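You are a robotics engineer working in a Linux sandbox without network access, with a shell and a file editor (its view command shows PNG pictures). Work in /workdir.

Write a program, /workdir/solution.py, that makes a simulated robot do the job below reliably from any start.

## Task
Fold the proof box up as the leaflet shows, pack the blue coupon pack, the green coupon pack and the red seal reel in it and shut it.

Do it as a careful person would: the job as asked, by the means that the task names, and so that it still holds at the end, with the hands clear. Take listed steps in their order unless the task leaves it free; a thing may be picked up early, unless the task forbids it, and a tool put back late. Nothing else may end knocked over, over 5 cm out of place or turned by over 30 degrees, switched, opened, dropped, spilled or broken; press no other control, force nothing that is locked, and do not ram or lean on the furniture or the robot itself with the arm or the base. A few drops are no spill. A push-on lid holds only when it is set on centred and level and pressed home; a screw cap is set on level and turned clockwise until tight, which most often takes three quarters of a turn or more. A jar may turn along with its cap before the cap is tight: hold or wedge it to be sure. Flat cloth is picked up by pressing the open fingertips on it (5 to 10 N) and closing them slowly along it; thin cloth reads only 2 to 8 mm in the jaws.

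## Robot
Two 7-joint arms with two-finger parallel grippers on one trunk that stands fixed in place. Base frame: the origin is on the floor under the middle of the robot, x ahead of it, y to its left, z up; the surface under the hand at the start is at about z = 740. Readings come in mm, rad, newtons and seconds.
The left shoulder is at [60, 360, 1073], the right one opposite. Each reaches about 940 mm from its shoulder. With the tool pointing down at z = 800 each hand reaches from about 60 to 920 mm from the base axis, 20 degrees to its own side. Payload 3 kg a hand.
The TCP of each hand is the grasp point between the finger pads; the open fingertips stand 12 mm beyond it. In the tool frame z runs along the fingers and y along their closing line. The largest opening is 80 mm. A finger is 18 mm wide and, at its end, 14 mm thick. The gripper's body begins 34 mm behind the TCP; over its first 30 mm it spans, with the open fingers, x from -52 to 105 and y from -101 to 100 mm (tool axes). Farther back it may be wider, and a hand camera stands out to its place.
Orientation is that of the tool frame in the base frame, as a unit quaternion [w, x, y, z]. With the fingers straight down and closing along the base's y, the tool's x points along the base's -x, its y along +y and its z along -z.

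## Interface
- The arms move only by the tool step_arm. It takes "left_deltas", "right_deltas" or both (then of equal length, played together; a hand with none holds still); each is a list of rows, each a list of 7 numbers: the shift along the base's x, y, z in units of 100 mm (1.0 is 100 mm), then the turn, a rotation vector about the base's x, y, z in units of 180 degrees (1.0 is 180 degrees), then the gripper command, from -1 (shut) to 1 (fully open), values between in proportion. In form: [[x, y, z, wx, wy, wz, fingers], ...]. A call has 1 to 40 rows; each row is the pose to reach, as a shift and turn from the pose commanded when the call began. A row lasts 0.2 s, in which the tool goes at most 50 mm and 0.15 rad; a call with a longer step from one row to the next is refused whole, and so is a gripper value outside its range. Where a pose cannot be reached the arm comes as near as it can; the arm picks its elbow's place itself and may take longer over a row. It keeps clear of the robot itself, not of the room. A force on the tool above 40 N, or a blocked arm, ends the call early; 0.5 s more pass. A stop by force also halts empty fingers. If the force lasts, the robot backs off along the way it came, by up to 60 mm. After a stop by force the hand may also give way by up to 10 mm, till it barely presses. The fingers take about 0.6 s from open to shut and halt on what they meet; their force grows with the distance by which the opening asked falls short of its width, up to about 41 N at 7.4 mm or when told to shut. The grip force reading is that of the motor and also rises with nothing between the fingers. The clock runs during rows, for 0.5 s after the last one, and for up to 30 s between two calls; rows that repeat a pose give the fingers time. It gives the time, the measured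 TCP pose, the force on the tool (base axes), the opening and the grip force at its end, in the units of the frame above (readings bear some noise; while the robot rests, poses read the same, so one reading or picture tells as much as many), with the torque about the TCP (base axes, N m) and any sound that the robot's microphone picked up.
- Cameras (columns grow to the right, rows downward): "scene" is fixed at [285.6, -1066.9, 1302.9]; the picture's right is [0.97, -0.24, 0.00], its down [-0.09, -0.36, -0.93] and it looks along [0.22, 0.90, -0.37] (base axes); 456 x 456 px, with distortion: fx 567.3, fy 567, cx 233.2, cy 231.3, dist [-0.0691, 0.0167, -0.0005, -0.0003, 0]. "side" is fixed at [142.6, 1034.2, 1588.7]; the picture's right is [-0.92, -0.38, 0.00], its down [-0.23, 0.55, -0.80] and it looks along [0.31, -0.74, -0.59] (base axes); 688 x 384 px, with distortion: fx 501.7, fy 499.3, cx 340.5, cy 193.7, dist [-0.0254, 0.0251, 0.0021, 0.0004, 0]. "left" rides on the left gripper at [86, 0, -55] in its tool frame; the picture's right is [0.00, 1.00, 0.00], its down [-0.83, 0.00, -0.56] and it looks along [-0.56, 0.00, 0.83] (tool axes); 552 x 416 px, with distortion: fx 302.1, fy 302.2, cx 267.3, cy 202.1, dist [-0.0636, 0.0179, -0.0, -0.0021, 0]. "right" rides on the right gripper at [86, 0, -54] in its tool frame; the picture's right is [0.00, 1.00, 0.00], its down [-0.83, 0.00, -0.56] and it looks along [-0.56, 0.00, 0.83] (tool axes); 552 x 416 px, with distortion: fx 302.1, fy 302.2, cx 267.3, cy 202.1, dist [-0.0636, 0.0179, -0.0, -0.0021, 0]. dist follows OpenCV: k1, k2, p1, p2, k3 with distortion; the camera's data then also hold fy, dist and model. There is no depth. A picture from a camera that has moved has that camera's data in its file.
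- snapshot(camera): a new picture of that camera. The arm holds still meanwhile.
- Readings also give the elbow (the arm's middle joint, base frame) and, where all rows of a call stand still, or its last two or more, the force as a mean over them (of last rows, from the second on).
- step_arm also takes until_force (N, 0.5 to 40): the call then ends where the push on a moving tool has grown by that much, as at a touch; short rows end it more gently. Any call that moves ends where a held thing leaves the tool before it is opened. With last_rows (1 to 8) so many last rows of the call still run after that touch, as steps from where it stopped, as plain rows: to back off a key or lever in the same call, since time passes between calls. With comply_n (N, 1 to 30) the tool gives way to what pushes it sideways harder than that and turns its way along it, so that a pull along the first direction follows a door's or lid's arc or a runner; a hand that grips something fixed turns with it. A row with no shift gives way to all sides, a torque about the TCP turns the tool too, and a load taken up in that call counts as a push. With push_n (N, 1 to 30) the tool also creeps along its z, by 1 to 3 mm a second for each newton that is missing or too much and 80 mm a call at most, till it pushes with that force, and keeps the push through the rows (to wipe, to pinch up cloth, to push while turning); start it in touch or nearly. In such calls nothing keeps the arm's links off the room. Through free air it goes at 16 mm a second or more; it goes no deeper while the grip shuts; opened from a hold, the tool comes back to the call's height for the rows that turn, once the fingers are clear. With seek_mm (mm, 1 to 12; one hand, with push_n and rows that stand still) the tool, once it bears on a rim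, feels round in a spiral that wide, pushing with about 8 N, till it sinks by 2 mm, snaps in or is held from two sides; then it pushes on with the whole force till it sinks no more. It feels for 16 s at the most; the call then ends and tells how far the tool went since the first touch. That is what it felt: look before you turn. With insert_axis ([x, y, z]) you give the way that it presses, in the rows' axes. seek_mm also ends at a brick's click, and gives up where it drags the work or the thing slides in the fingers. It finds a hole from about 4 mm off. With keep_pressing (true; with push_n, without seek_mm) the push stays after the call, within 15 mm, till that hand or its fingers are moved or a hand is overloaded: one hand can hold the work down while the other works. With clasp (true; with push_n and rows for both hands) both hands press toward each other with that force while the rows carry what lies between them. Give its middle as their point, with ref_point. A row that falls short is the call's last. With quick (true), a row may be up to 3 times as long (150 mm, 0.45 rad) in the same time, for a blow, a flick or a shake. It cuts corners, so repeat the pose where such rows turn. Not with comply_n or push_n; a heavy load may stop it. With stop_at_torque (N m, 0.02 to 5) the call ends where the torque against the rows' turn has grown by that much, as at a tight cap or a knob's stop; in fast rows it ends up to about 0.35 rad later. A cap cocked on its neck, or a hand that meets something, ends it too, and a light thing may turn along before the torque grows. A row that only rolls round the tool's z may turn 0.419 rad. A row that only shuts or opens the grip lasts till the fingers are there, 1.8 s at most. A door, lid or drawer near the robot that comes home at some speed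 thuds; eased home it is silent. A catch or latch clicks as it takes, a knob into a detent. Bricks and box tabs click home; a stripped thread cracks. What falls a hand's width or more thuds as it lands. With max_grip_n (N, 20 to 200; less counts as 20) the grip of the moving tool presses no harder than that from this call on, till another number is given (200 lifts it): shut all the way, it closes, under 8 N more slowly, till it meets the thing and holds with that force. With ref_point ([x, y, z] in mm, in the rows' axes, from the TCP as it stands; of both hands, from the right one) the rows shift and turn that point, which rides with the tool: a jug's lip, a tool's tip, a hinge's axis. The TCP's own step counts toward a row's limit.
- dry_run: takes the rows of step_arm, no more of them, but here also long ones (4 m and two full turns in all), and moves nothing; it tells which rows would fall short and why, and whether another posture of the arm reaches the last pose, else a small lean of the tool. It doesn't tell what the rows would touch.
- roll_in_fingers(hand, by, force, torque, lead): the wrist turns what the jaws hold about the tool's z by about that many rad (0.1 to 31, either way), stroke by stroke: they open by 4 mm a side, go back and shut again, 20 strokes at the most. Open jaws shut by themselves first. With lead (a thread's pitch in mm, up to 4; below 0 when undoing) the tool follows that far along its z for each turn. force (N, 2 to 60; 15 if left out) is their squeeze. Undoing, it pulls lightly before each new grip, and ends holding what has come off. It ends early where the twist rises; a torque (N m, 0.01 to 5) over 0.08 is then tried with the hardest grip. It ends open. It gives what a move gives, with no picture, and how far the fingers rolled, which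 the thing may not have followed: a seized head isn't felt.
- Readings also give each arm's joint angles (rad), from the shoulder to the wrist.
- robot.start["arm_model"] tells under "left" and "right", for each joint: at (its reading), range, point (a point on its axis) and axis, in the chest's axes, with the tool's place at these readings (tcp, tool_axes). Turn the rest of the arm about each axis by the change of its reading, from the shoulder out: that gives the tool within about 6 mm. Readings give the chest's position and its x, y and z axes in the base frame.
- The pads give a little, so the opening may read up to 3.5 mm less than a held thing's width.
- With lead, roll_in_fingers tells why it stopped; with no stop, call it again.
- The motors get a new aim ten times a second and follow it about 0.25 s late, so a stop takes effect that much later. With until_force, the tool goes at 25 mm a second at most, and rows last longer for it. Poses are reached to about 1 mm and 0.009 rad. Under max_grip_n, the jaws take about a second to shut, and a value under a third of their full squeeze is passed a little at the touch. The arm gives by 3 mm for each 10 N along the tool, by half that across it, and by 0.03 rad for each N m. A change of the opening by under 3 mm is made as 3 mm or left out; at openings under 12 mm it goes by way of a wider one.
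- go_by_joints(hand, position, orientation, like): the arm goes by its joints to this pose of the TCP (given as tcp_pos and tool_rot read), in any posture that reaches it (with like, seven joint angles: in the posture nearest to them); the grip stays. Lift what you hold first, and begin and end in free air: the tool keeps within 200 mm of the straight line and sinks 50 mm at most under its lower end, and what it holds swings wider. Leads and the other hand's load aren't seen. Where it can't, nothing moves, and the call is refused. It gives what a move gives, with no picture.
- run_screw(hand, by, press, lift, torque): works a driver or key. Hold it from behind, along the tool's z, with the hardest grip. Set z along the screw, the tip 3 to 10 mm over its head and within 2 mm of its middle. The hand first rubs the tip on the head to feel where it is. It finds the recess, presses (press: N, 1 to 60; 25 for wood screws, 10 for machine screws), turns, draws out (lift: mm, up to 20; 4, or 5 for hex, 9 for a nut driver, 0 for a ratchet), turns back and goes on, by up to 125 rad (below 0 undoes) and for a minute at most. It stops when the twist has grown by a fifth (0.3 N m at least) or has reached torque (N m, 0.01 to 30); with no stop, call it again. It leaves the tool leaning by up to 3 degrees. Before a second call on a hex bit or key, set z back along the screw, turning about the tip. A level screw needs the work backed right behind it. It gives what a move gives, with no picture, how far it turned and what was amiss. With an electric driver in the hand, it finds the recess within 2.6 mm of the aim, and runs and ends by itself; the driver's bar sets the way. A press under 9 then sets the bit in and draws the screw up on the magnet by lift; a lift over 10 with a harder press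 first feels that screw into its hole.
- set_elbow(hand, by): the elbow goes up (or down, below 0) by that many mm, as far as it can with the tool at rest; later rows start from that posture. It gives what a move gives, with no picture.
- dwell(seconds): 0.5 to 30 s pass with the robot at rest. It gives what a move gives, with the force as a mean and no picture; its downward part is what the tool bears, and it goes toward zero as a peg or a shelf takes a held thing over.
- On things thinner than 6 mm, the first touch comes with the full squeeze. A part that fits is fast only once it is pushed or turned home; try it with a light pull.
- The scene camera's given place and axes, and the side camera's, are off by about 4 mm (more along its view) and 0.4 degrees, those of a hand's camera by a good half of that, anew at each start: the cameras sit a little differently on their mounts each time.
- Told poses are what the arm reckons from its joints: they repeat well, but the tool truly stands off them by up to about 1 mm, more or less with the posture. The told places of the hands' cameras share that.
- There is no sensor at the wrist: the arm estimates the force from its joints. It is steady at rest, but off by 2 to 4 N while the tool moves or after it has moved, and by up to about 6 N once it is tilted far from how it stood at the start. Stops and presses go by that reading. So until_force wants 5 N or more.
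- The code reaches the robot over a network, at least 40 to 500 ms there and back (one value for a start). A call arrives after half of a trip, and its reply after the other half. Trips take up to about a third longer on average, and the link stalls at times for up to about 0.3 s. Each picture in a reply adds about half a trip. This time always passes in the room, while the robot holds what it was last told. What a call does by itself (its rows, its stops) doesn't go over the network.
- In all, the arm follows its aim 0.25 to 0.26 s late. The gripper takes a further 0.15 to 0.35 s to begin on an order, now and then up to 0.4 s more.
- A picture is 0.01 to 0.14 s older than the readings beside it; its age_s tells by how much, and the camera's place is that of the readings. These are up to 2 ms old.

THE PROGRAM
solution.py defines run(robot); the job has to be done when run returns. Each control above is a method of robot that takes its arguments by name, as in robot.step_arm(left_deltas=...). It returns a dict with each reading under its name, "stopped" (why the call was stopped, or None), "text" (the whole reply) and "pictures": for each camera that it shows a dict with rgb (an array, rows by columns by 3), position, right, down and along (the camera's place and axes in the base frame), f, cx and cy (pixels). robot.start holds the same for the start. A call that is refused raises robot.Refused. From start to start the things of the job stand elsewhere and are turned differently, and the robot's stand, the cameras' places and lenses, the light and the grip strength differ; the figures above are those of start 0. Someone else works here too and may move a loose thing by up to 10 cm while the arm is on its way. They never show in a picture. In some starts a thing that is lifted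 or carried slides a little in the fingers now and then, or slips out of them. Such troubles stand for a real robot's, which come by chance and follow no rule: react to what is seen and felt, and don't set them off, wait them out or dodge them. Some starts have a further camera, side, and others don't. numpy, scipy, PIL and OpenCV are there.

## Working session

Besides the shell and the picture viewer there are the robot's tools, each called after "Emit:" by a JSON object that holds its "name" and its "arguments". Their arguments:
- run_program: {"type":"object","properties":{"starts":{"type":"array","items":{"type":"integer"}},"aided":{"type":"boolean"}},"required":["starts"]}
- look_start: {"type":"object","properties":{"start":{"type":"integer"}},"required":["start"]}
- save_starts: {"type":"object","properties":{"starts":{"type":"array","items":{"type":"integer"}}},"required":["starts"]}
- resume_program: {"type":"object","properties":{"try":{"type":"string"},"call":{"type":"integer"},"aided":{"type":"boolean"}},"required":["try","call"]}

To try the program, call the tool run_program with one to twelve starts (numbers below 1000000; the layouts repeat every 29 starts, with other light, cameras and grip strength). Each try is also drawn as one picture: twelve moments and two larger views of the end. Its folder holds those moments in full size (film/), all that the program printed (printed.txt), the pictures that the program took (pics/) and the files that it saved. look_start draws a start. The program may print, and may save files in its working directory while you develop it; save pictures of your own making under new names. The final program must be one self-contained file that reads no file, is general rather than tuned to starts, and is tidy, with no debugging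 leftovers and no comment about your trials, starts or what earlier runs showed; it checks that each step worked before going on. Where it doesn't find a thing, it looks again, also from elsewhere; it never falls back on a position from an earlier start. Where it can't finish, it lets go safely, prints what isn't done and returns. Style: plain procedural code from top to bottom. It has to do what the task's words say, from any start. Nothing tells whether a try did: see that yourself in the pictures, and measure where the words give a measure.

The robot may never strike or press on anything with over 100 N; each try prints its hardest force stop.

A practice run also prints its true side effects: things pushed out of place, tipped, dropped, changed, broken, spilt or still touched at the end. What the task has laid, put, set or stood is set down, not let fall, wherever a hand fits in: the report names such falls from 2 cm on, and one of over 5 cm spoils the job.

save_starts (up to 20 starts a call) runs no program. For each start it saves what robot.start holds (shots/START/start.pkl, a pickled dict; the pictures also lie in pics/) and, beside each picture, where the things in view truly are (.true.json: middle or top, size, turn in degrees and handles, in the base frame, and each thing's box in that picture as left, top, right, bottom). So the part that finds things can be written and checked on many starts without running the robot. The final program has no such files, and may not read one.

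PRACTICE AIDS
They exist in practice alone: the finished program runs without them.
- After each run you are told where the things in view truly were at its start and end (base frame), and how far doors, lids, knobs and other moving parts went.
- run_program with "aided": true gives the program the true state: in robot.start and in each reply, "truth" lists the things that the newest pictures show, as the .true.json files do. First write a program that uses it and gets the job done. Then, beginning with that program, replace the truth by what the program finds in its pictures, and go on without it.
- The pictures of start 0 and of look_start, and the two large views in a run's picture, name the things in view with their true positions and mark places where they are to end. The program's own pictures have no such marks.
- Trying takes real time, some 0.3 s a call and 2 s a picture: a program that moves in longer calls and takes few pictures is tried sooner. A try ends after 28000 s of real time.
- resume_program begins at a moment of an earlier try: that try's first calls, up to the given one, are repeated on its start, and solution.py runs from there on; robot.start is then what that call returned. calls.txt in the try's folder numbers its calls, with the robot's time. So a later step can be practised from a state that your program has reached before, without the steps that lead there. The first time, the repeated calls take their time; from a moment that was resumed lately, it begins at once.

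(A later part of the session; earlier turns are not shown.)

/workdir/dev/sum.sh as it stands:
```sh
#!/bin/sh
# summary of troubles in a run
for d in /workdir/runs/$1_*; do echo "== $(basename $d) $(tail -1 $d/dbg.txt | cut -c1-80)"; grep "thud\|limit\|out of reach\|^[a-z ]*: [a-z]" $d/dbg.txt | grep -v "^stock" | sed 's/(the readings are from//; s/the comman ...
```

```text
truly, parts that move: proof box front wall turns from 90 (shut) to 0 (open) degrees: -0 at the start, -0 to 91.7 on the way, 89.4 at the end; proof box wall top turns from 90 (shut) to 0 (open) degrees: -0 at the start, -0 to 97.4 on the way, 89.3 at the end; proof box right front ear turns from 90 (shut) to 0 (open) degrees: -0 at the start, -26 to 145 on the way, 89.6 at the end; proof box right side turns from 90 (shut) to 0 (open) degrees: 0 at the start, 0 to 145.5 on the way, 89.2 at the end; proof box inner wall turns from 90 (shut) to 0 (open) degrees: 0 at the start, 0 to 108.2 on the way, 89.9 at the end; proof box left front ear turns from 90 (shut) to 0 (open) degrees: -0 at the start, -22.4 to 143.7 on the way, 89.6 at the end; proof box left side turns from 90 (shut) to 0 (open) degrees: 0 at the start, 0 to 144.1 on the way, 89.2 at the end; proof box lid flap turns from 90 (shut) to 0 (open) degrees: 0 at the start, 0 to 118.7 on the way, 86.9 at the end
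RESULT None

start 119: the program ran to its end; ended at 1140 s after 571 calls; force stops 3, the hardest at 46 N; side effects: none; picture: runs/117_start119/film.png
truly, at the start (base frame, mm): proof box middle [687.0, -70.0, 741.0], turned 11.0 degrees; blue coupon pack middle [582.0, 476.0, 750.0], turned 107.0 degrees; proof box inside top [686.0, -69.0, 743.0], turned 11.0 degrees; green coupon pack middle [789.0, 371.0, 750.0], turned 68.0 degrees; red seal reel middle [589.0, -322.0, 751.0], turned 131.0 degrees; proof box lid flap middle [627.0, 241.0, 741.0], turned to 0.0 degrees (shut 90.0, open 0.0); proof box left lid wing middle [542.0, 125.0, 741.0], turned to 0.0 degrees (shut 90.0, open 0.0); proof box left front ear middle [595.0, -202.0, 741.0], turned to -0.0 degrees (shut 90.0, open 0.0); proof box lid middle [646.0, 142.0, 741.0], turned to 0.0 degrees (shut 90.0, open 0.0); proof box wall top middle [713.0, -206.0, 741.0], turned to -0.0 degrees (shut 90.0, open 0.0); proof box front wall middle [708.0, -179.0, 741.0], turned to -0.0 degrees (shut 90.0, open 0.0); proof box inner wall middle [718.0, -232.0, 741.0], turned to 0.0 degrees (shut 90.0, open 0.0); proof box left side middle [573.0, -92.0, 741.0], turned to 0.0 degrees (shut 90.0, open 0.0); proof box left back ear middle [553.0, 16.0, 741.0], turned to 0.0 degrees (shut 90.0, open 0.0); proof box right lid wing middle [749.0, 165.0, 741.0], turned to 0.0 degrees (shut 90.0, open 0.0); proof box right front ear middle [821.0, -159.0, 741.0], turned to -0.0 degrees (shut 90.0, open 0.0)
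truly, at the end (base frame, mm): proof box middle [577.0, -217.0, 741.0], turned -1.0 degrees; blue coupon pack middle [594.0, -171.0, 753.0], turned 180.0 degrees; proof box inside top [577.0, -215.0, 743.0], turned -1.0 degrees; green coupon pack middle [604.0, -237.0, 753.0], turned 179.0 degrees; red seal reel middle [523.0, -229.0, 754.0], turned 121.0 degrees; proof box lid flap middle [580.0, 29.0, 885.0], turned to 67.9 degrees (shut 90.0, open 0.0); proof box lid middle [579.0, -25.0, 813.0], turned to 21.4 degrees (shut 90.0, open 0.0); proof box right lid wing middle [666.0, -36.0, 829.0], turned to 89.8 degrees (shut 90.0, open 0.0); proof box left lid wing middle [492.0, -34.0, 829.0], turned to 87.7 degrees (shut 90.0, open 0.0); proof box wall top middle [576.0, -301.0, 789.0], turned to 92.4 degrees (shut 90.0, open 0.0); proof box inner wall middle [576.0, -297.0, 766.0], turned to 86.7 degrees (shut 90.0, open 0.0); proof box front wall middle [576.0, -304.0, 766.0], turned to 89.4 degrees (shut 90.0, open 0.0); proof box right side middle [669.0, -218.0, 766.0], turned to 89.6 degrees (shut 90.0, open 0.0); proof box right front ear middle [639.0, -301.0, 766.0], turned to 89.6 degrees (shut 90.0, open 0.0); proof box left front ear middle [514.0, -300.0, 766.0], turned to 89.6 degrees (shut 90.0, open 0.0); proof box left side middle [486.0, -216.0, 766.0], turned to 89.6 degrees (shut 90.0, open 0.0)
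truly, parts that move: proof box lid flap turns from 90 (shut) to 0 (open) degrees: 0 at the start, 0 to 117.6 on the way, 67.9 at the end; proof box left lid wing turns from 90 (shut) to 0 (open) degrees: 0 at the start, 0 to 148.9 on the way, 87.7 at the end; proof box left front ear turns from 90 (shut) to 0 (open) degrees: -0 at the start, -23.4 to 147.2 on the way, 89.6 at the end; proof box lid turns from 90 (shut) to 0 (open) degrees: 0 at the start, -0.2 to 114.9 on the way, 21.4 at the end; proof box wall top turns from 90 (shut) to 0 (open) degrees: -0 at the start, -0 to 97.7 on the way, 92.4 at the end; proof box front wall turns from 90 (shut) to 0 (open) degrees: -0 at the start, -0 to 90.9 on the way, 89.4 at the end; proof box inner wall turns from 90 (shut) to 0 (open) degrees: 0 at the start, 0 to 108.5 on the way, 86.7 at the end; proof box left side turns from 90 (shut) to 0 (open) degrees: 0 at the start, 0 to 144.5 on the way, 89.6 at the end
RESULT the lid is not shut

start 120: the program ran to its end; ended at 827 s after 480 calls; force stops 0; side effects: none; picture: runs/117_start120/film.png
truly, at the start (base frame, mm): proof box middle [588.0, -153.0, 741.0], turned 26.0 degrees; blue coupon pack middle [544.0, 230.0, 750.0], turned -22.0 degrees; proof box inside top [588.0, -151.0, 743.0], turned 26.0 degrees; green coupon pack middle [838.0, 262.0, 750.0], turned 137.0 degrees; red seal reel middle [554.0, -556.0, 751.0], turned 60.0 degrees; proof box lid flap middle [447.0, 132.0, 741.0], turned to 0.0 degrees (shut 90.0, open 0.0); proof box lid middle [492.0, 41.0, 741.0], turned to -0.0 degrees (shut 90.0, open 0.0); proof box right lid wing middle [585.0, 91.0, 741.0], turned to 0.0 degrees (shut 90.0, open 0.0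); proof box left lid wing middle [396.0, -3.0, 741.0], turned to 0.0 degrees (shut 90.0, open 0.0); proof box back wall middle [539.0, -53.0, 741.0], turned to -0.0 degrees (shut 90.0, open 0.0); proof box right back ear middle [643.0, -3.0, 741.0], turned to 0.0 degrees (shut 90.0, open 0.0); proof box left front ear middle [535.0, -305.0, 741.0], turned to -0.0 degrees (shut 90.0, open 0.0); proof box left back ear middle [436.0, -105.0, 741.0], turned to 0.0 degrees (shut 90.0, open 0.0); proof box left side middle [485.0, -204.0, 741.0], turned to 0.0 degrees (shut 90.0, open 0.0); proof box wall top middle [650.0, -276.0, 741.0], turned to -0.0 degrees (shut 90.0, open 0.0); proof box inner wall middle [662.0, -301.0, 741.0], turned to -0.0 degrees (shut 90.0, open 0.0)
truly, at the end (base frame, mm): proof box middle [577.0, -114.0, 741.0], turned 2.0 degrees; blue coupon pack middle [592.0, -71.0, 753.0], turned 2.0 degrees; proof box inside top [577.0, -113.0, 743.0], turned 2.0 degrees; green coupon pack middle [606.0, -141.0, 753.0], turned -178.0 degrees; red seal reel middle [525.0, -135.0, 754.0], turned 64.0 degrees; proof box wall top middle [580.0, -198.0, 790.0], turned to 88.7 degrees (shut 90.0, open 0.0); proof box lid middle [577.0, -107.0, 790.0], turned to 92.6 degrees (shut 90.0, open 0.0); proof box lid flap middle [580.0, -190.0, 770.0], turned to 86.9 degrees (shut 90.0, open 0.0); proof box inner wall middle [580.0, -194.0, 766.0], turned to 90.5 degrees (shut 90.0, open 0.0); proof box front wall middle [580.0, -201.0, 766.0], turned to 89.4 degrees (shut 90.0, open 0.0); proof box right front ear middle [643.0, -196.0, 766.0], turned to 89.6 degrees (shut 90.0, open 0.0); proof box left front ear middle [518.0, -200.0, 766.0], turned to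 89.6 degrees (shut 90.0, open 0.0); proof box right lid wing middle [665.0, -107.0, 771.0], turned to 88.8 degrees (shut 90.0, open 0.0); proof box right side middle [669.0, -111.0, 766.0], turned to 89.2 degrees (shut 90.0, open 0.0); proof box left lid wing middle [490.0, -113.0, 771.0], turned to 88.6 degrees (shut 90.0, open 0.0); proof box left side middle [486.0, -118.0, 766.0], turned to 89.2 degrees (shut 90.0, open 0.0)
truly, parts that move: proof box lid flap turns from 90 (shut) to 0 (open) degrees: 0 at the start, 0 to 116.4 on the way, 86.9 at the end; proof box lid turns from 90 (shut) to 0 (open) degrees: -0 at the start, -0.1 to 92.6 on the way, 92.6 at the end; proof box right lid wing turns from 90 (shut) to 0 (open) degrees: 0 at the start, 0 to 152.1 on the way, 88.8 at the end; proof box left lid wing turns from 90 (shut) to 0 (open) degrees: 0 at the start, 0 to 151.8 on the way, 88.6 at the end; proof box back wall turns from 90 (shut) to 0 (open) degrees: -0 at the start, -0.3 to 90.6 on the way, 87.2 at the end; proof box right back ear turns from 90 (shut) to 0 (open) degrees: 0 at the start, -25.8 to 162.8 on the way, 89.4 at the end; proof box left front ear turns from 90 (shut) to 0 (open) degrees: -0 at the start, -26.8 to 144.2 on the way, 89.6 at the end; proof box left back ear turns from 90 (shut) to 0 (open) degrees: 0 at the start, -26.8 to 161.6 on the way, 89.4 at the end
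RESULT None

start 121: the program ran to its end; ended at 757 s after 457 calls; force stops 0; side effects: none; picture: runs/117_start121/film.png
truly, at the start (base frame, mm): proof box middle [540.0, -49.0, 741.0], turned -14.0 degrees; blue coupon pack middle [476.0, 323.0, 750.0], turned -54.0 degrees; proof box inside top [540.0, -47.0, 743.0], turned -14.0 degrees; green coupon pack middle [622.0, 365.0, 750.0], turned 65.0 degrees; red seal reel middle [596.0, -350.0, 751.0], turned -109.0 degrees; proof box lid flap middle [617.0, 258.0, 741.0], turned to 0.0 degrees (shut 90.0, open 0.0); proof box lid middle [593.0, 161.0, 741.0], turned to 0.0 degrees (shut 90.0, open 0.0); proof box left lid wing middle [491.0, 190.0, 741.0], turned to 0.0 degrees (shut 90.0, open 0.0); proof box right lid wing middle [696.0, 138.0, 741.0], turned to 0.0 degrees (shut 90.0, open 0.0); proof box wall top middle [506.0, -183.0, 741.0], turned to -0.0 degrees (shut 90.0, open 0.0); proof box right front ear middle [624.0, -186.0, 741.0], turned to -0.0 degrees (shut 90.0, open 0.0); proof box front wall middle [512.0, -156.0, 741.0], turned to -0.0 degrees (shut 90.0, open 0.0); proof box inner wall middle [499.0, -209.0, 741.0], turned to 0.0 degrees (shut 90.0, open 0.0); proof box back wall middle [567.0, 58.0, 741.0], turned to -0.0 degrees (shut 90.0, open 0.0); proof box left back ear middle [455.0, 86.0, 741.0], turned to 0.0 degrees (shut 90.0, open 0.0); proof box right side middle [652.0, -77.0, 741.0], turned to 0.0 degrees (shut 90.0, open 0.0)
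truly, at the end (base frame, mm): proof box middle [565.0, -115.0, 741.0], turned -1.0 degrees; blue coupon pack middle [579.0, -75.0, 753.0], turned 0.0 degrees; proof box inside top [565.0, -113.0, 743.0], turned -1.0 degrees; green coupon pack middle [589.0, -143.0, 753.0], turned 179.0 degrees; red seal reel middle [510.0, -133.0, 754.0], turned -113.0 degrees; proof box wall top middle [563.0, -199.0, 790.0], turned to 87.9 degrees (shut 90.0, open 0.0); proof box lid middle [565.0, -108.0, 789.0], turned to 92.6 degrees (shut 90.0, open 0.0); proof box lid flap middle [563.0, -190.0, 770.0], turned to 86.9 degrees (shut 90.0, open 0.0); proof box inner wall middle [563.0, -195.0, 766.0], turned to 91.3 degrees (shut 90.0, open 0.0); proof box front wall middle [563.0, -202.0, 766.0], turned to 89.4 degrees (shut 90.0, open 0.0); proof box right front ear middle [626.0, -200.0, 766.0], turned to 89.6 degrees (shut 90.0, open 0.0); proof box right lid wing middle [652.0, -113.0, 771.0], turned to 89.0 degrees (shut 90.0, open 0.0); proof box left front ear middle [500.0, -197.0, 766.0], turned to 89.6 degrees (shut 90.0, open 0.0); proof box right side middle [656.0, -117.0, 766.0], turned to 89.2 degrees (shut 90.0, open 0.0); proof box left lid wing middle [477.0, -109.0, 771.0], turned to 88.4 degrees (shut 90.0, open 0.0); proof box left side middle [473.0, -113.0, 766.0], turned to 89.2 degrees (shut 90.0, open 0.0)
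truly, parts that move: proof box lid flap turns from 90 (shut) to 0 (open) degrees: 0 at the start, 0 to 118.9 on the way, 86.9 at the end; proof box lid turns from 90 (shut) to 0 (open) degrees: 0 at the start, -0.5 to 92.6 on the way, 92.6 at the end; proof box left lid wing turns from 90 (shut) to 0 (open) degrees: 0 at the start, 0 to 151.3 on the way, 88.4 at the end; proof box right lid wing turns from 90 (shut) to 0 (open) degrees: 0 at the start, 0 to 152.4 on the way, 89 at the end; proof box wall top turns from 90 (shut) to 0 (open) degrees: -0 at the start, -0 to 97.4 on the way, 87.9 at the end; proof box right front ear turns from 90 (shut) to 0 (open) degrees: -0 at the start, -27.9 to 142.6 on the way, 89.6 at the end; proof box front wall turns from 90 (shut) to 0 (open) degrees: -0 at the start, -0 to 91.7 on the way, 89.4 at the end; proof box inner wall turns from 90 (shut) to 0 (open) degrees: 0 at the start, 0 to 106.7 on the way, 91.3 at the end
RESULT None

start 122: the program ran to its end; ended at 1004 s after 536 calls; force stops 0; side effects: none; picture: runs/117_start122/film.png
truly, at the start (base frame, mm): proof box middle [540.0, 8.0, 741.0], turned 28.0 degrees; blue coupon pack middle [487.0, 380.0, 750.0], turned -107.0 degrees; proof box inside top [540.0, 9.0, 743.0], turned 28.0 degrees; green coupon pack middle [756.0, 292.0, 750.0], turned -65.0 degrees; red seal reel middle [665.0, -329.0, 751.0], turned 101.0 degrees; proof box inner wall middle [619.0, -138.0, 741.0], turned to -0.0 degrees (shut 90.0, open 0.0); proof box right lid wing middle [529.0, 251.0, 741.0], turned to 0.0 degrees (shut 90.0, open 0.0); proof box wall top middle [606.0, -114.0, 741.0], turned to -0.0 degrees (shut 90.0, open 0.0); proof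 box right back ear middle [589.0, 159.0, 741.0], turned to 0.0 degrees (shut 90.0, open 0.0); proof box front wall middle [593.0, -90.0, 741.0], turned to -0.0 degrees (shut 90.0, open 0.0); proof box lid middle [437.0, 198.0, 741.0], turned to -0.0 degrees (shut 90.0, open 0.0); proof box right front ear middle [695.0, -36.0, 741.0], turned to -0.0 degrees (shut 90.0, open 0.0); proof box left front ear middle [492.0, -146.0, 741.0], turned to -0.0 degrees (shut 90.0, open 0.0); proof box back wall middle [488.0, 105.0, 741.0], turned to -0.0 degrees (shut 90.0, open 0.0); proof box lid flap middle [389.0, 287.0, 741.0], turned to 0.0 degrees (shut 90.0, open 0.0); proof box right side middle [642.0, 63.0, 741.0], turned to 0.0 degrees (shut 90.0, open 0.0)
truly, at the end (base frame, mm): proof box middle [568.0, -113.0, 741.0], turned 1.0 degrees; blue coupon pack middle [582.0, -69.0, 753.0], turned 1.0 degrees; proof box inside top [568.0, -111.0, 743.0], turned 1.0 degrees; green coupon pack middle [596.0, -139.0, 753.0], turned 2.0 degrees; red seal reel middle [515.0, -132.0, 754.0], turned 104.0 degrees; proof box wall top middle [569.0, -196.0, 790.0], turned to 88.7 degrees (shut 90.0, open 0.0); proof box lid middle [568.0, -105.0, 790.0], turned to 92.6 degrees (shut 90.0, open 0.0); proof box lid flap middle [569.0, -188.0, 770.0], turned to 87.0 degrees (shut 90.0, open 0.0); proof box inner wall middle [569.0, -192.0, 766.0], turned to 90.4 degrees (shut 90.0, open 0.0); proof box front wall middle [569.0, -199.0, 766.0], turned to 89.4 degrees (shut 90.0, open 0.0); proof box right front ear middle [631.0, -195.0, 766.0], turned to 89.6 degrees (shut 90.0, open 0.0); proof box left front ear middle [506.0, -197.0, 766.0], turned to 89.6 degrees (shut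 90.0, open 0.0); proof box right lid wing middle [655.0, -107.0, 771.0], turned to 89.7 degrees (shut 90.0, open 0.0); proof box right side middle [659.0, -111.0, 766.0], turned to 89.2 degrees (shut 90.0, open 0.0); proof box left lid wing middle [480.0, -110.0, 771.0], turned to 88.7 degrees (shut 90.0, open 0.0); proof box left side middle [476.0, -114.0, 766.0], turned to 89.2 degrees (shut 90.0, open 0.0)
truly, parts that move: proof box inner wall turns from 90 (shut) to 0 (open) degrees: -0 at the start, -0 to 108.6 on the way, 90.4 at the end; proof box right lid wing turns from 90 (shut) to 0 (open) degrees: 0 at the start, 0 to 152.7 on the way, 89.7 at the end; proof box wall top turns from 90 (shut) to 0 (open) degrees: -0 at the start, -0.2 to 97.4 on the way, 88.7 at the end; proof box right back ear turns from 90 (shut) to 0 (open) degrees: 0 at the start, -27.2 to 161.3 on the way, 89.4 at the end; proof box front wall turns from 90 (shut) to 0 (open) degrees: -0 at the start, -0 to 91.7 on the way, 89.4 at the end; proof box lid turns from 90 (shut) to 0 (open) degrees: -0 at the start, -0.2 to 92.6 on the way, 92.6 at the end; proof box right front ear turns from 90 (shut) to 0 (open) degrees: -0 at the start, -27.3 to 143.9 on the way, 89.6 at the end; proof box left front ear turns from 90 (shut) to 0 (open) degrees: -0 at the start, -18.3 to 143 on the way, 89.6 at the end
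RESULT None

start 123: the program ran to its end; ended at 883 s after 445 calls; force stops 0; side effects: none; picture: runs/117_start123/film.png
truly, at the start (base frame, mm): proof box middle [498.0, -153.0, 741.0], turned 30.0 degrees; blue coupon pack middle [459.0, 312.0, 750.0], turned 147.0 degrees; proof box inside top [497.0, -151.0, 743.0], turned 30.0 degrees; green coupon pack middle [710.0, 266.0, 750.0], turned -63.0 degrees; red seal reel middle [542.0, -433.0, 751.0], turned 127.0 degrees; proof box right lid wing middle [481.0, 90.0, 741.0], turned to 0.0 degrees (shut 90.0, open 0.0); proof box right back ear middle [544.0, 0.0, 741.0], turned to 0.0 degrees (shut 90.0, open 0.0); proof box inner wall middle [580.0, -296.0, 741.0], turned to -0.0 degrees (shut 90.0, open 0.0); proof box wall top middle [567.0, -273.0, 741.0], turned to -0.0 degrees (shut 90.0, open 0.0); proof box front wall middle [553.0, -249.0, 741.0], turned to -0.0 degrees (shut 90.0, open 0.0); proof box lid middle [391.0, 35.0, 741.0], turned to -0.0 degrees (shut 90.0, open 0.0); proof box lid flap middle [341.0, 123.0, 741.0], turned to 0.0 degrees (shut 90.0, open 0.0); proof box left front ear middle [453.0, -307.0, 741.0], turned to -0.0 degrees (shut 90.0, open 0.0); proof box right front ear middle [654.0, -193.0, 741.0], turned to -0.0 degrees (shut 90.0, open 0.0); proof box back wall middle [443.0, -56.0, 741.0], turned to -0.0 degrees (shut 90.0, open 0.0); proof box right side middle [599.0, -95.0, 741.0], turned to 0.0 degrees (shut 90.0, open 0.0)
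truly, at the end (base frame, mm): proof box middle [504.0, -113.0, 741.0], turned 2.0 degrees; blue coupon pack middle [518.0, -70.0, 753.0], turned -179.0 degrees; proof box inside top [504.0, -112.0, 743.0], turned 2.0 degrees; green coupon pack middle [530.0, -139.0, 753.0], turned 2.0 degrees; red seal reel middle [452.0, -132.0, 754.0], turned 128.0 degrees; proof box wall top middle [507.0, -197.0, 790.0], turned to 89.4 degrees (shut 90.0, open 0.0); proof box lid middle [504.0, -106.0, 789.0], turned to 92.7 degrees (shut 90.0, open 0.0); proof box lid flap middle [507.0, -188.0, 770.0], turned to 86.9 degrees (shut 90.0, open 0.0); proof box inner wall middle [507.0, -193.0, 766.0], turned to 89.8 degrees (shut 90.0, open 0.0); proof box front wall middle [507.0, -200.0, 766.0], turned to 89.4 degrees (shut 90.0, open 0.0); proof box right front ear middle [570.0, -195.0, 766.0], turned to 89.6 degrees (shut 90.0, open 0.0); proof box left front ear middle [445.0, -199.0, 766.0], turned to 89.6 degrees (shut 90.0, open 0.0); proof box right lid wing middle [592.0, -106.0, 771.0], turned to 89.2 degrees (shut 90.0, open 0.0); proof box right side middle [596.0, -110.0, 766.0], turned to 89.2 degrees (shut 90.0, open 0.0); proof box left lid wing middle [417.0, -112.0, 771.0], turned to 88.3 degrees (shut 90.0, open 0.0); proof box left side middle [413.0, -116.0, 766.0], turned to 89.2 degrees (shut 90.0, open 0.0)
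truly, parts that move: proof box right lid wing turns from 90 (shut) to 0 (open) degrees: 0 at the start, 0 to 152.2 on the way, 89.2 at the end; proof box right back ear turns from 90 (shut) to 0 (open) degrees: 0 at the start, -27.9 to 161 on the way, 89.4 at the end; proof box inner wall turns from 90 (shut) to 0 (open) degrees: -0 at the start, -0 to 109 on the way, 89.8 at the end; proof box wall top turns from 90 (shut) to 0 (open) degrees: -0 at the start, -0 to 97.3 on the way, 89.4 at the end; proof box front wall turns from 90 (shut) to 0 (open) degrees: -0 at the start, -0 to 91.3 on the way, 89.4 at the end; proof box lid turns from 90 (shut) to 0 (open) degrees: -0 at the start, -0.1 to 92.7 on the way, 92.7 at the end; proof box lid flap turns from 90 (shut) to 0 (open) degrees: 0 at the start, 0 to 118.7 on the way, 86.9 at the end; proof box left front ear turns from 90 (shut) to 0 (open) degrees: -0 at the start, -21.6 to 142 on the way, 89.6 at the end
RESULT None

start 124: the program ran to its end; ended at 812 s after 455 calls; force stops 0; side effects: none; picture: runs/117_start124/film.png
truly, at the start (base frame, mm): proof box middle [451.0, -193.0, 741.0], turned -6.0 degrees; blue coupon pack middle [640.0, 175.0, 750.0], turned -11.0 degrees; proof box inside top [451.0, -192.0, 743.0], turned -6.0 degrees; green coupon pack middle [509.0, 319.0, 750.0], turned -132.0 degrees; red seal reel middle [323.0, -419.0, 751.0], turned -43.0 degrees; proof box right lid wing middle [580.0, 13.0, 741.0], turned to 0.0 degrees (shut 90.0, open 0.0); proof box lid flap middle [485.0, 122.0, 741.0], turned to 0.0 degrees (shut 90.0, open 0.0); proof box lid middle [475.0, 22.0, 741.0], turned to 0.0 degrees (shut 90.0, open 0.0); proof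 box wall top middle [436.0, -331.0, 741.0], turned to -0.0 degrees (shut 90.0, open 0.0); proof box front wall middle [439.0, -304.0, 741.0], turned to -0.0 degrees (shut 90.0, open 0.0); proof box inner wall middle [433.0, -358.0, 741.0], turned to 0.0 degrees (shut 90.0, open 0.0); proof box left front ear middle [324.0, -293.0, 741.0], turned to -0.0 degrees (shut 90.0, open 0.0); proof box right back ear middle [578.0, -96.0, 741.0], turned to 0.0 degrees (shut 90.0, open 0.0); proof box right front ear middle [554.0, -318.0, 741.0], turned to -0.0 degrees (shut 90.0, open 0.0); proof box left side middle [336.0, -181.0, 741.0], turned to 0.0 degrees (shut 90.0, open 0.0); proof box right side middle [566.0, -206.0, 741.0], turned to 0.0 degrees (shut 90.0, open 0.0)
truly, at the end (base frame, mm): proof box middle [447.0, -108.0, 741.0], turned 1.0 degrees; blue coupon pack middle [465.0, -67.0, 753.0], turned 1.0 degrees; proof box inside top [447.0, -106.0, 743.0], turned 1.0 degrees; green coupon pack middle [475.0, -136.0, 753.0], turned -178.0 degrees; red seal reel middle [394.0, -130.0, 754.0], turned -39.0 degrees; proof box wall top middle [449.0, -191.0, 789.0], turned to 93.2 degrees (shut 90.0, open 0.0); proof box lid middle [447.0, -100.0, 789.0], turned to 92.8 degrees (shut 90.0, open 0.0); proof box lid flap middle [449.0, -183.0, 769.0], turned to 86.8 degrees (shut 90.0, open 0.0); proof box inner wall middle [449.0, -187.0, 766.0], turned to 85.9 degrees (shut 90.0, open 0.0); proof box front wall middle [449.0, -194.0, 766.0], turned to 89.4 degrees (shut 90.0, open 0.0); proof box right front ear middle [511.0, -190.0, 766.0], turned to 89.6 degrees (shut 90.0, open 0.0); proof box right lid wing middle [535.0, -102.0, 771.0], turned to 89.0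 degrees (shut 90.0, open 0.0); proof box left front ear middle [386.0, -192.0, 766.0], turned to 89.6 degrees (shut 90.0, open 0.0); proof box right side middle [539.0, -106.0, 766.0], turned to 89.6 degrees (shut 90.0, open 0.0); proof box left lid wing middle [360.0, -105.0, 771.0], turned to 89.0 degrees (shut 90.0, open 0.0); proof box left side middle [356.0, -109.0, 766.0], turned to 89.7 degrees (shut 90.0, open 0.0)
truly, parts that move: proof box right lid wing turns from 90 (shut) to 0 (open) degrees: 0 at the start, 0 to 151.9 on the way, 89 at the end; proof box lid flap turns from 90 (shut) to 0 (open) degrees: 0 at the start, 0 to 114.5 on the way, 86.8 at the end; proof box lid turns from 90 (shut) to 0 (open) degrees: 0 at the start, -0.1 to 92.8 on the way, 92.8 at the end; proof box wall top turns from 90 (shut) to 0 (open) degrees: -0 at the start, -0 to 97.8 on the way, 93.2 at the end; proof box front wall turns from 90 (shut) to 0 (open) degrees: -0 at the start, -0 to 91.2 on the way, 89.4 at the end; proof box inner wall turns from 90 (shut) to 0 (open) degrees: 0 at the start, 0 to 100 on the way, 85.9 at the end; proof box left front ear turns from 90 (shut) to 0 (open) degrees: -0 at the start, -27.9 to 145.8 on the way, 89.6 at the end; proof box right back ear turns from 90 (shut) to 0 (open) degrees: 0 at the start, -23.5 to 160.2 on the way, 89.4 at the end
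RESULT None

start 125: the program ran to its end; ended at 786 s after 481 calls; force stops 1, the hardest at 40 N; side effects: none; picture: runs/117_start125/film.png
truly, at the start (base frame, mm): proof box middle [449.0, -12.0, 741.0], turned -20.0 degrees; blue coupon pack middle [780.0, 338.0, 750.0], turned -168.0 degrees; proof box inside top [449.0, -10.0, 743.0], turned -20.0 degrees; green coupon pack middle [512.0, 357.0, 750.0], turned -8.0 degrees; red seal reel middle [530.0, -259.0, 751.0], turned -112.0 degrees; proof box right front ear middle [519.0, -157.0, 741.0], turned to -0.0 degrees (shut 90.0, open 0.0); leaflet middle [800.0, 2.0, 873.0], turned -80.0 degrees; proof box left lid wing middle [425.0, 230.0, 741.0], turned to 0.0 degrees (shut 90.0, open 0.0); proof box right side middle [558.0, -52.0, 741.0], turned to 0.0 degrees (shut 90.0, open 0.0); proof box lid flap middle [558.0, 286.0, 741.0], turned to 0.0 degrees (shut 90.0, open 0.0); proof box lid middle [523.0, 191.0, 741.0], turned to 0.0 degrees (shut 90.0, open 0.0); proof box left back ear middle [378.0, 131.0, 741.0], turned to 0.0 degrees (shut 90.0, open 0.0); proof box front wall middle [411.0, -116.0, 741.0], turned to -0.0 degrees (shut 90.0, open 0.0); proof box wall top middle [401.0, -142.0, 741.0], turned to -0.0 degrees (shut 90.0, open 0.0); proof box back wall middle [487.0, 92.0, 741.0], turned to -0.0 degrees (shut 90.0, open 0.0); proof box inner wall middle [392.0, -167.0, 741.0], turned to 0.0 degrees (shut 90.0, open 0.0)
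truly, at the end (base frame, mm): proof box middle [476.0, -117.0, 741.0], turned -1.0 degrees; blue coupon pack middle [497.0, -70.0, 753.0], turned -179.0 degrees; proof box inside top [476.0, -115.0, 743.0], turned -1.0 degrees; green coupon pack middle [503.0, -145.0, 753.0], turned -2.0 degrees; red seal reel middle [423.0, -133.0, 754.0], turned -114.0 degrees; proof box wall top middle [474.0, -200.0, 790.0], turned to 88.7 degrees (shut 90.0, open 0.0); proof box lid middle [476.0, -110.0, 789.0], turned to 92.7 degrees (shut 90.0, open 0.0); proof box lid flap middle [474.0, -192.0, 770.0], turned to 86.9 degrees (shut 90.0, open 0.0); proof box inner wall middle [474.0, -197.0, 766.0], turned to 90.4 degrees (shut 90.0, open 0.0); proof box front wall middle [474.0, -204.0, 766.0], turned to 89.4 degrees (shut 90.0, open 0.0); proof box right front ear middle [537.0, -202.0, 766.0], turned to 89.6 degrees (shut 90.0, open 0.0); proof box right lid wing middle [563.0, -115.0, 771.0], turned to 88.7 degrees (shut 90.0, open 0.0); proof box right side middle [568.0, -119.0, 766.0], turned to 89.2 degrees (shut 90.0, open 0.0); proof box left front ear middle [411.0, -199.0, 766.0], turned to 89.6 degrees (shut 90.0, open 0.0); proof box left lid wing middle [388.0, -111.0, 771.0], turned to 88.3 degrees (shut 90.0, open 0.0); proof box left side middle [384.0, -115.0, 766.0], turned to 89.2 degrees (shut 90.0, open 0.0)
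truly, parts that move: proof box right front ear turns from 90 (shut) to 0 (open) degrees: -0 at the start, -25.2 to 143.5 on the way, 89.6 at the end; proof box left lid wing turns from 90 (shut) to 0 (open) degrees: 0 at the start, 0 to 151.4 on the way, 88.3 at the end; proof box right side turns from 90 (shut) to 0 (open) degrees: 0 at the start, 0 to 145.2 on the way, 89.2 at the end; proof box lid flap turns from 90 (shut) to 0 (open) degrees: 0 at the start, 0 to 116.7 on the way, 86.9 at the end; proof box lid turns from 90 (shut) to 0 (open) degrees: 0 at the start, -0.2 to 92.7 on the way, 92.7 at the end; proof box left back ear turns from 90 (shut) to 0 (open) degrees: 0 at the start, -26.2 to 163.1 on the way, 89.4 at the end; proof box front wall turns from 90 (shut) to 0 (open) degrees: -0 at the start, -0 to 91.8 on the way, 89.4 at the end; proof box wall top turns from 90 (shut) to 0 (open) degrees: -0 at the start, -0 to 97 on the way, 88.7 at the end
RESULT None

start 126: the program ran to its end; ended at 819 s after 472 calls; force stops 0; side effects: none; picture: runs/117_start126/film.png
truly, at the start (base frame, mm): proof box middle [547.0, 121.0, 741.0], turned -171.0 degrees; blue coupon pack middle [454.0, 399.0, 750.0], turned -104.0 degrees; proof box inside top [547.0, 120.0, 743.0], turned -171.0 degrees; green coupon pack middle [603.0, 392.0, 750.0], turned -20.0 degrees; red seal reel middle [532.0, -312.0, 751.0], turned 80.0 degrees; proof box lid middle [579.0, -93.0, 741.0], turned to 0.0 degrees (shut 90.0, open 0.0); proof box right lid wing middle [475.0, -111.0, 741.0], turned to 0.0 degrees (shut 90.0, open 0.0); proof box lid flap middle [594.0, -192.0, 741.0], turned to 0.0 degrees (shut 90.0, open 0.0); proof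 box back wall middle [563.0, 12.0, 741.0], turned to -0.0 degrees (shut 90.0, open 0.0); proof box right back ear middle [449.0, -5.0, 741.0], turned to 0.0 degrees (shut 90.0, open 0.0); proof box left lid wing middle [684.0, -80.0, 741.0], turned to 0.0 degrees (shut 90.0, open 0.0); proof box left back ear middle [677.0, 29.0, 741.0], turned to 0.0 degrees (shut 90.0, open 0.0); proof box inner wall middle [522.0, 285.0, 741.0], turned to 0.0 degrees (shut 90.0, open 0.0); proof box wall top middle [526.0, 258.0, 741.0], turned to -0.0 degrees (shut 90.0, open 0.0); proof box front wall middle [530.0, 231.0, 741.0], turned to -0.0 degrees (shut 90.0, open 0.0); leaflet middle [820.0, 22.0, 873.0], turned -86.0 degrees
truly, at the end (base frame, mm): proof box middle [514.0, 111.0, 741.0], turned -176.0 degrees; blue coupon pack middle [532.0, 69.0, 753.0], turned 3.0 degrees; proof box inside top [514.0, 110.0, 743.0], turned -176.0 degrees; green coupon pack middle [538.0, 140.0, 753.0], turned 4.0 degrees; red seal reel middle [460.0, 127.0, 754.0], turned 83.0 degrees; proof box wall top middle [508.0, 195.0, 790.0], turned to 89.3 degrees (shut 90.0, open 0.0); proof box lid middle [514.0, 104.0, 790.0], turned to 92.6 degrees (shut 90.0, open 0.0); proof box lid flap middle [509.0, 186.0, 770.0], turned to 87.0 degrees (shut 90.0, open 0.0); proof box inner wall middle [509.0, 191.0, 766.0], turned to 89.8 degrees (shut 90.0, open 0.0); proof box front wall middle [508.0, 198.0, 766.0], turned to 89.4 degrees (shut 90.0, open 0.0); proof box left front ear middle [571.0, 199.0, 766.0], turned to 89.6 degrees (shut 90.0, open 0.0); proof box left lid wing middle [601.0, 113.0, 771.0], turned to 89.1 degrees (shut 90.0, open 0.0); proof box left side middle [605.0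, 117.0, 766.0], turned to 89.2 degrees (shut 90.0, open 0.0); proof box right front ear middle [446.0, 191.0, 766.0], turned to 89.6 degrees (shut 90.0, open 0.0); proof box right lid wing middle [427.0, 102.0, 771.0], turned to 88.6 degrees (shut 90.0, open 0.0); proof box right side middle [422.0, 106.0, 766.0], turned to 89.2 degrees (shut 90.0, open 0.0)
truly, parts that move: proof box lid turns from 90 (shut) to 0 (open) degrees: 0 at the start, -0.1 to 92.6 on the way, 92.6 at the end; proof box right lid wing turns from 90 (shut) to 0 (open) degrees: 0 at the start, 0 to 151.4 on the way, 88.6 at the end; proof box lid flap turns from 90 (shut) to 0 (open) degrees: 0 at the start, 0 to 119 on the way, 87 at the end; proof box back wall turns from 90 (shut) to 0 (open) degrees: -0 at the start, -0.6 to 90.6 on the way, 87.3 at the end; proof box right back ear turns from 90 (shut) to 0 (open) degrees: 0 at the start, -19.4 to 161.9 on the way, 89.4 at the end; proof box left lid wing turns from 90 (shut) to 0 (open) degrees: 0 at the start, 0 to 152 on the way, 89.1 at the end; proof box left back ear turns from 90 (shut) to 0 (open) degrees: 0 at the start, -27.9 to 161.1 on the way, 89.4 at the end; proof box inner wall turns from 90 (shut) to 0 (open) degrees: 0 at the start, 0 to 104.1 on the way, 89.8 at the end
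RESULT None

start 127: the program ran to its end; ended at 774 s after 457 calls; force stops 0; side effects: none; picture: runs/117_start127/film.png
truly, at the start (base frame, mm): proof box middle [628.0, -116.0, 741.0], turned 0.0 degrees; blue coupon pack middle [494.0, 314.0, 750.0], turned -9.0 degrees; proof box inside top [628.0, -114.0, 743.0], turned 0.0 degrees; green coupon pack middle [624.0, 422.0, 750.0], turned 106.0 degrees; red seal reel middle [526.0, -360.0, 751.0], turned -50.0 degrees; proof box inner wall middle [627.0, -281.0, 741.0], turned to 0.0 degrees (shut 90.0, open 0.0); proof box wall top middle [627.0, -254.0, 741.0], turned to -0.0 degrees (shut 90.0, open 0.0); proof box front wall middle [627.0, -227.0, 741.0], turned to -0.0 degrees (shut 90.0, open 0.0); proof box left front ear middle [512.0, -228.0, 741.0], turned to -0.0 degrees (shut 90.0, open 0.0); proof box right front ear middle [743.0, -229.0, 741.0], turned to -0.0 degrees (shut 90.0, open 0.0); proof box left lid wing middle [523.0, 104.0, 741.0], turned to 0.0 degrees (shut 90.0, open 0.0); proof box lid flap middle [629.0, 201.0, 741.0], turned to 0.0 degrees (shut 90.0, open 0.0); proof box lid middle [629.0, 100.0, 741.0], turned to 0.0 degrees (shut 90.0, open 0.0); proof box left side middle [512.0, -115.0, 741.0], turned to 0.0 degrees (shut 90.0, open 0.0); proof box left back ear middle [513.0, -5.0, 741.0], turned to 0.0 degrees (shut 90.0, open 0.0); proof box right side middle [743.0, -116.0, 741.0], turned to 0.0 degrees (shut 90.0, open 0.0)
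truly, at the end (base frame, mm): proof box middle [566.0, -112.0, 741.0], turned -1.0 degrees; blue coupon pack middle [581.0, -67.0, 753.0], turned 0.0 degrees; proof box inside top [566.0, -110.0, 743.0], turned -1.0 degrees; green coupon pack middle [592.0, -138.0, 753.0], turned 180.0 degrees; red seal reel middle [512.0, -130.0, 754.0], turned -51.0 degrees; proof box wall top middle [565.0, -195.0, 790.0], turned to 87.7 degrees (shut 90.0, open 0.0); proof box lid middle [566.0, -105.0, 789.0], turned to 93.2 degrees (shut 90.0, open 0.0); proof box lid flap middle [565.0, -187.0, 768.0], turned to 86.4 degrees (shut 90.0, open 0.0); proof box inner wall middle [565.0, -191.0, 766.0], turned to 91.5 degrees (shut 90.0, open 0.0); proof box front wall middle [564.0, -199.0, 766.0], turned to 89.4 degrees (shut 90.0, open 0.0); proof box right front ear middle [627.0, -196.0, 766.0], turned to 89.6 degrees (shut 90.0, open 0.0); proof box right lid wing middle [653.0, -109.0, 770.0], turned to 89.2 degrees (shut 90.0, open 0.0); proof box left front ear middle [502.0, -194.0, 766.0], turned to 89.6 degrees (shut 90.0, open 0.0); proof box right side middle [657.0, -113.0, 766.0], turned to 89.3 degrees (shut 90.0, open 0.0); proof box left lid wing middle [478.0, -107.0, 770.0], turned to 88.4 degrees (shut 90.0, open 0.0); proof box left side middle [474.0, -111.0, 766.0], turned to 89.3 degrees (shut 90.0, open 0.0)
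truly, parts that move: proof box inner wall turns from 90 (shut) to 0 (open) degrees: 0 at the start, 0 to 109.4 on the way, 91.5 at the end; proof box wall top turns from 90 (shut) to 0 (open) degrees: -0 at the start, -0 to 97.3 on the way, 87.7 at the end; proof box front wall turns from 90 (shut) to 0 (open) degrees: -0 at the start, -0 to 91.8 on the way, 89.4 at the end; proof box left front ear turns from 90 (shut) to 0 (open) degrees: -0 at the start, -18 to 145.2 on the way, 89.6 at the end; proof box right front ear turns from 90 (shut) to 0 (open) degrees: -0 at the start, -27.1 to 143.6 on the way, 89.6 at the end; proof box left lid wing turns from 90 (shut) to 0 (open) degrees: 0 at the start, 0 to 150.8 on the way, 88.4 at the end; proof box lid flap turns from 90 (shut) to 0 (open) degrees: 0 at the start, 0 to 117.1 on the way, 86.4 at the end; proof box lid turns from 90 (shut) to 0 (open) degrees: 0 at the start, -0.3 to 93.2 on the way, 93.2 at the end
RESULT None
```

```bash
cd /workdir; dev/sum.sh 117
```

```text
== 117_start116 RESULT None
== 117_start117 RESULT None
== 117_start118 RESULT None
== 117_start119 RESULT the lid is not shut
pack green coupon pack: stopped in row 4 (left hand): the held thing left the tool; 
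pack red seal reel: stopped in row 8 (right hand): the held thing left the tool; 
pack red seal reel: the fingers did not get round the red seal reel
  #518 [1032] shut/swing_lid/push_back_wall_up stopped in row 16 (left hand):  limit at 46 N  ('l', [573.0, -9.0, 804.0], [0.1, 1.9, -0.9])
shut: stopped in row 16 (left hand):  limit at 46 N  after the stop); 
  #540 [1078] shut/swing_lid/push_back_wall_up stopped in row 16 (left hand):  limit at 44 N  ('l', [575.0, -44.0, 804.0], [-2.5, 2.4, 0.4])
shut: stopped in row 16 (left hand):  limit at 44 N  after the stop); 
  #562 [1125] shut/swing_lid/push_back_wall_up stopped in row 17 (left hand):  limit at 40 N  ('l', [578.0, -75.0, 802.0], [1.8, 2.0, -1.1])
shut: stopped in row 17 (left hand):  limit at 40 N  after the stop); 
== 117_start120 RESULT None
   repeated:       3 fold_wing
== 117_start121 RESULT None
== 117_start122 RESULT None
   repeated:       3 fold_wing
== 117_start123 RESULT None
== 117_start124 RESULT None
== 117_start125 RESULT None
  #92 [132] fold_lengthwise/fold/let_up stopped in row 3 (right hand):  limit at 40 N  ('r', [524.0, -118.0, 757.0], [0.9, 0.3, 0.9])
== 117_start126 RESULT None
== 117_start127 RESULT None
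```

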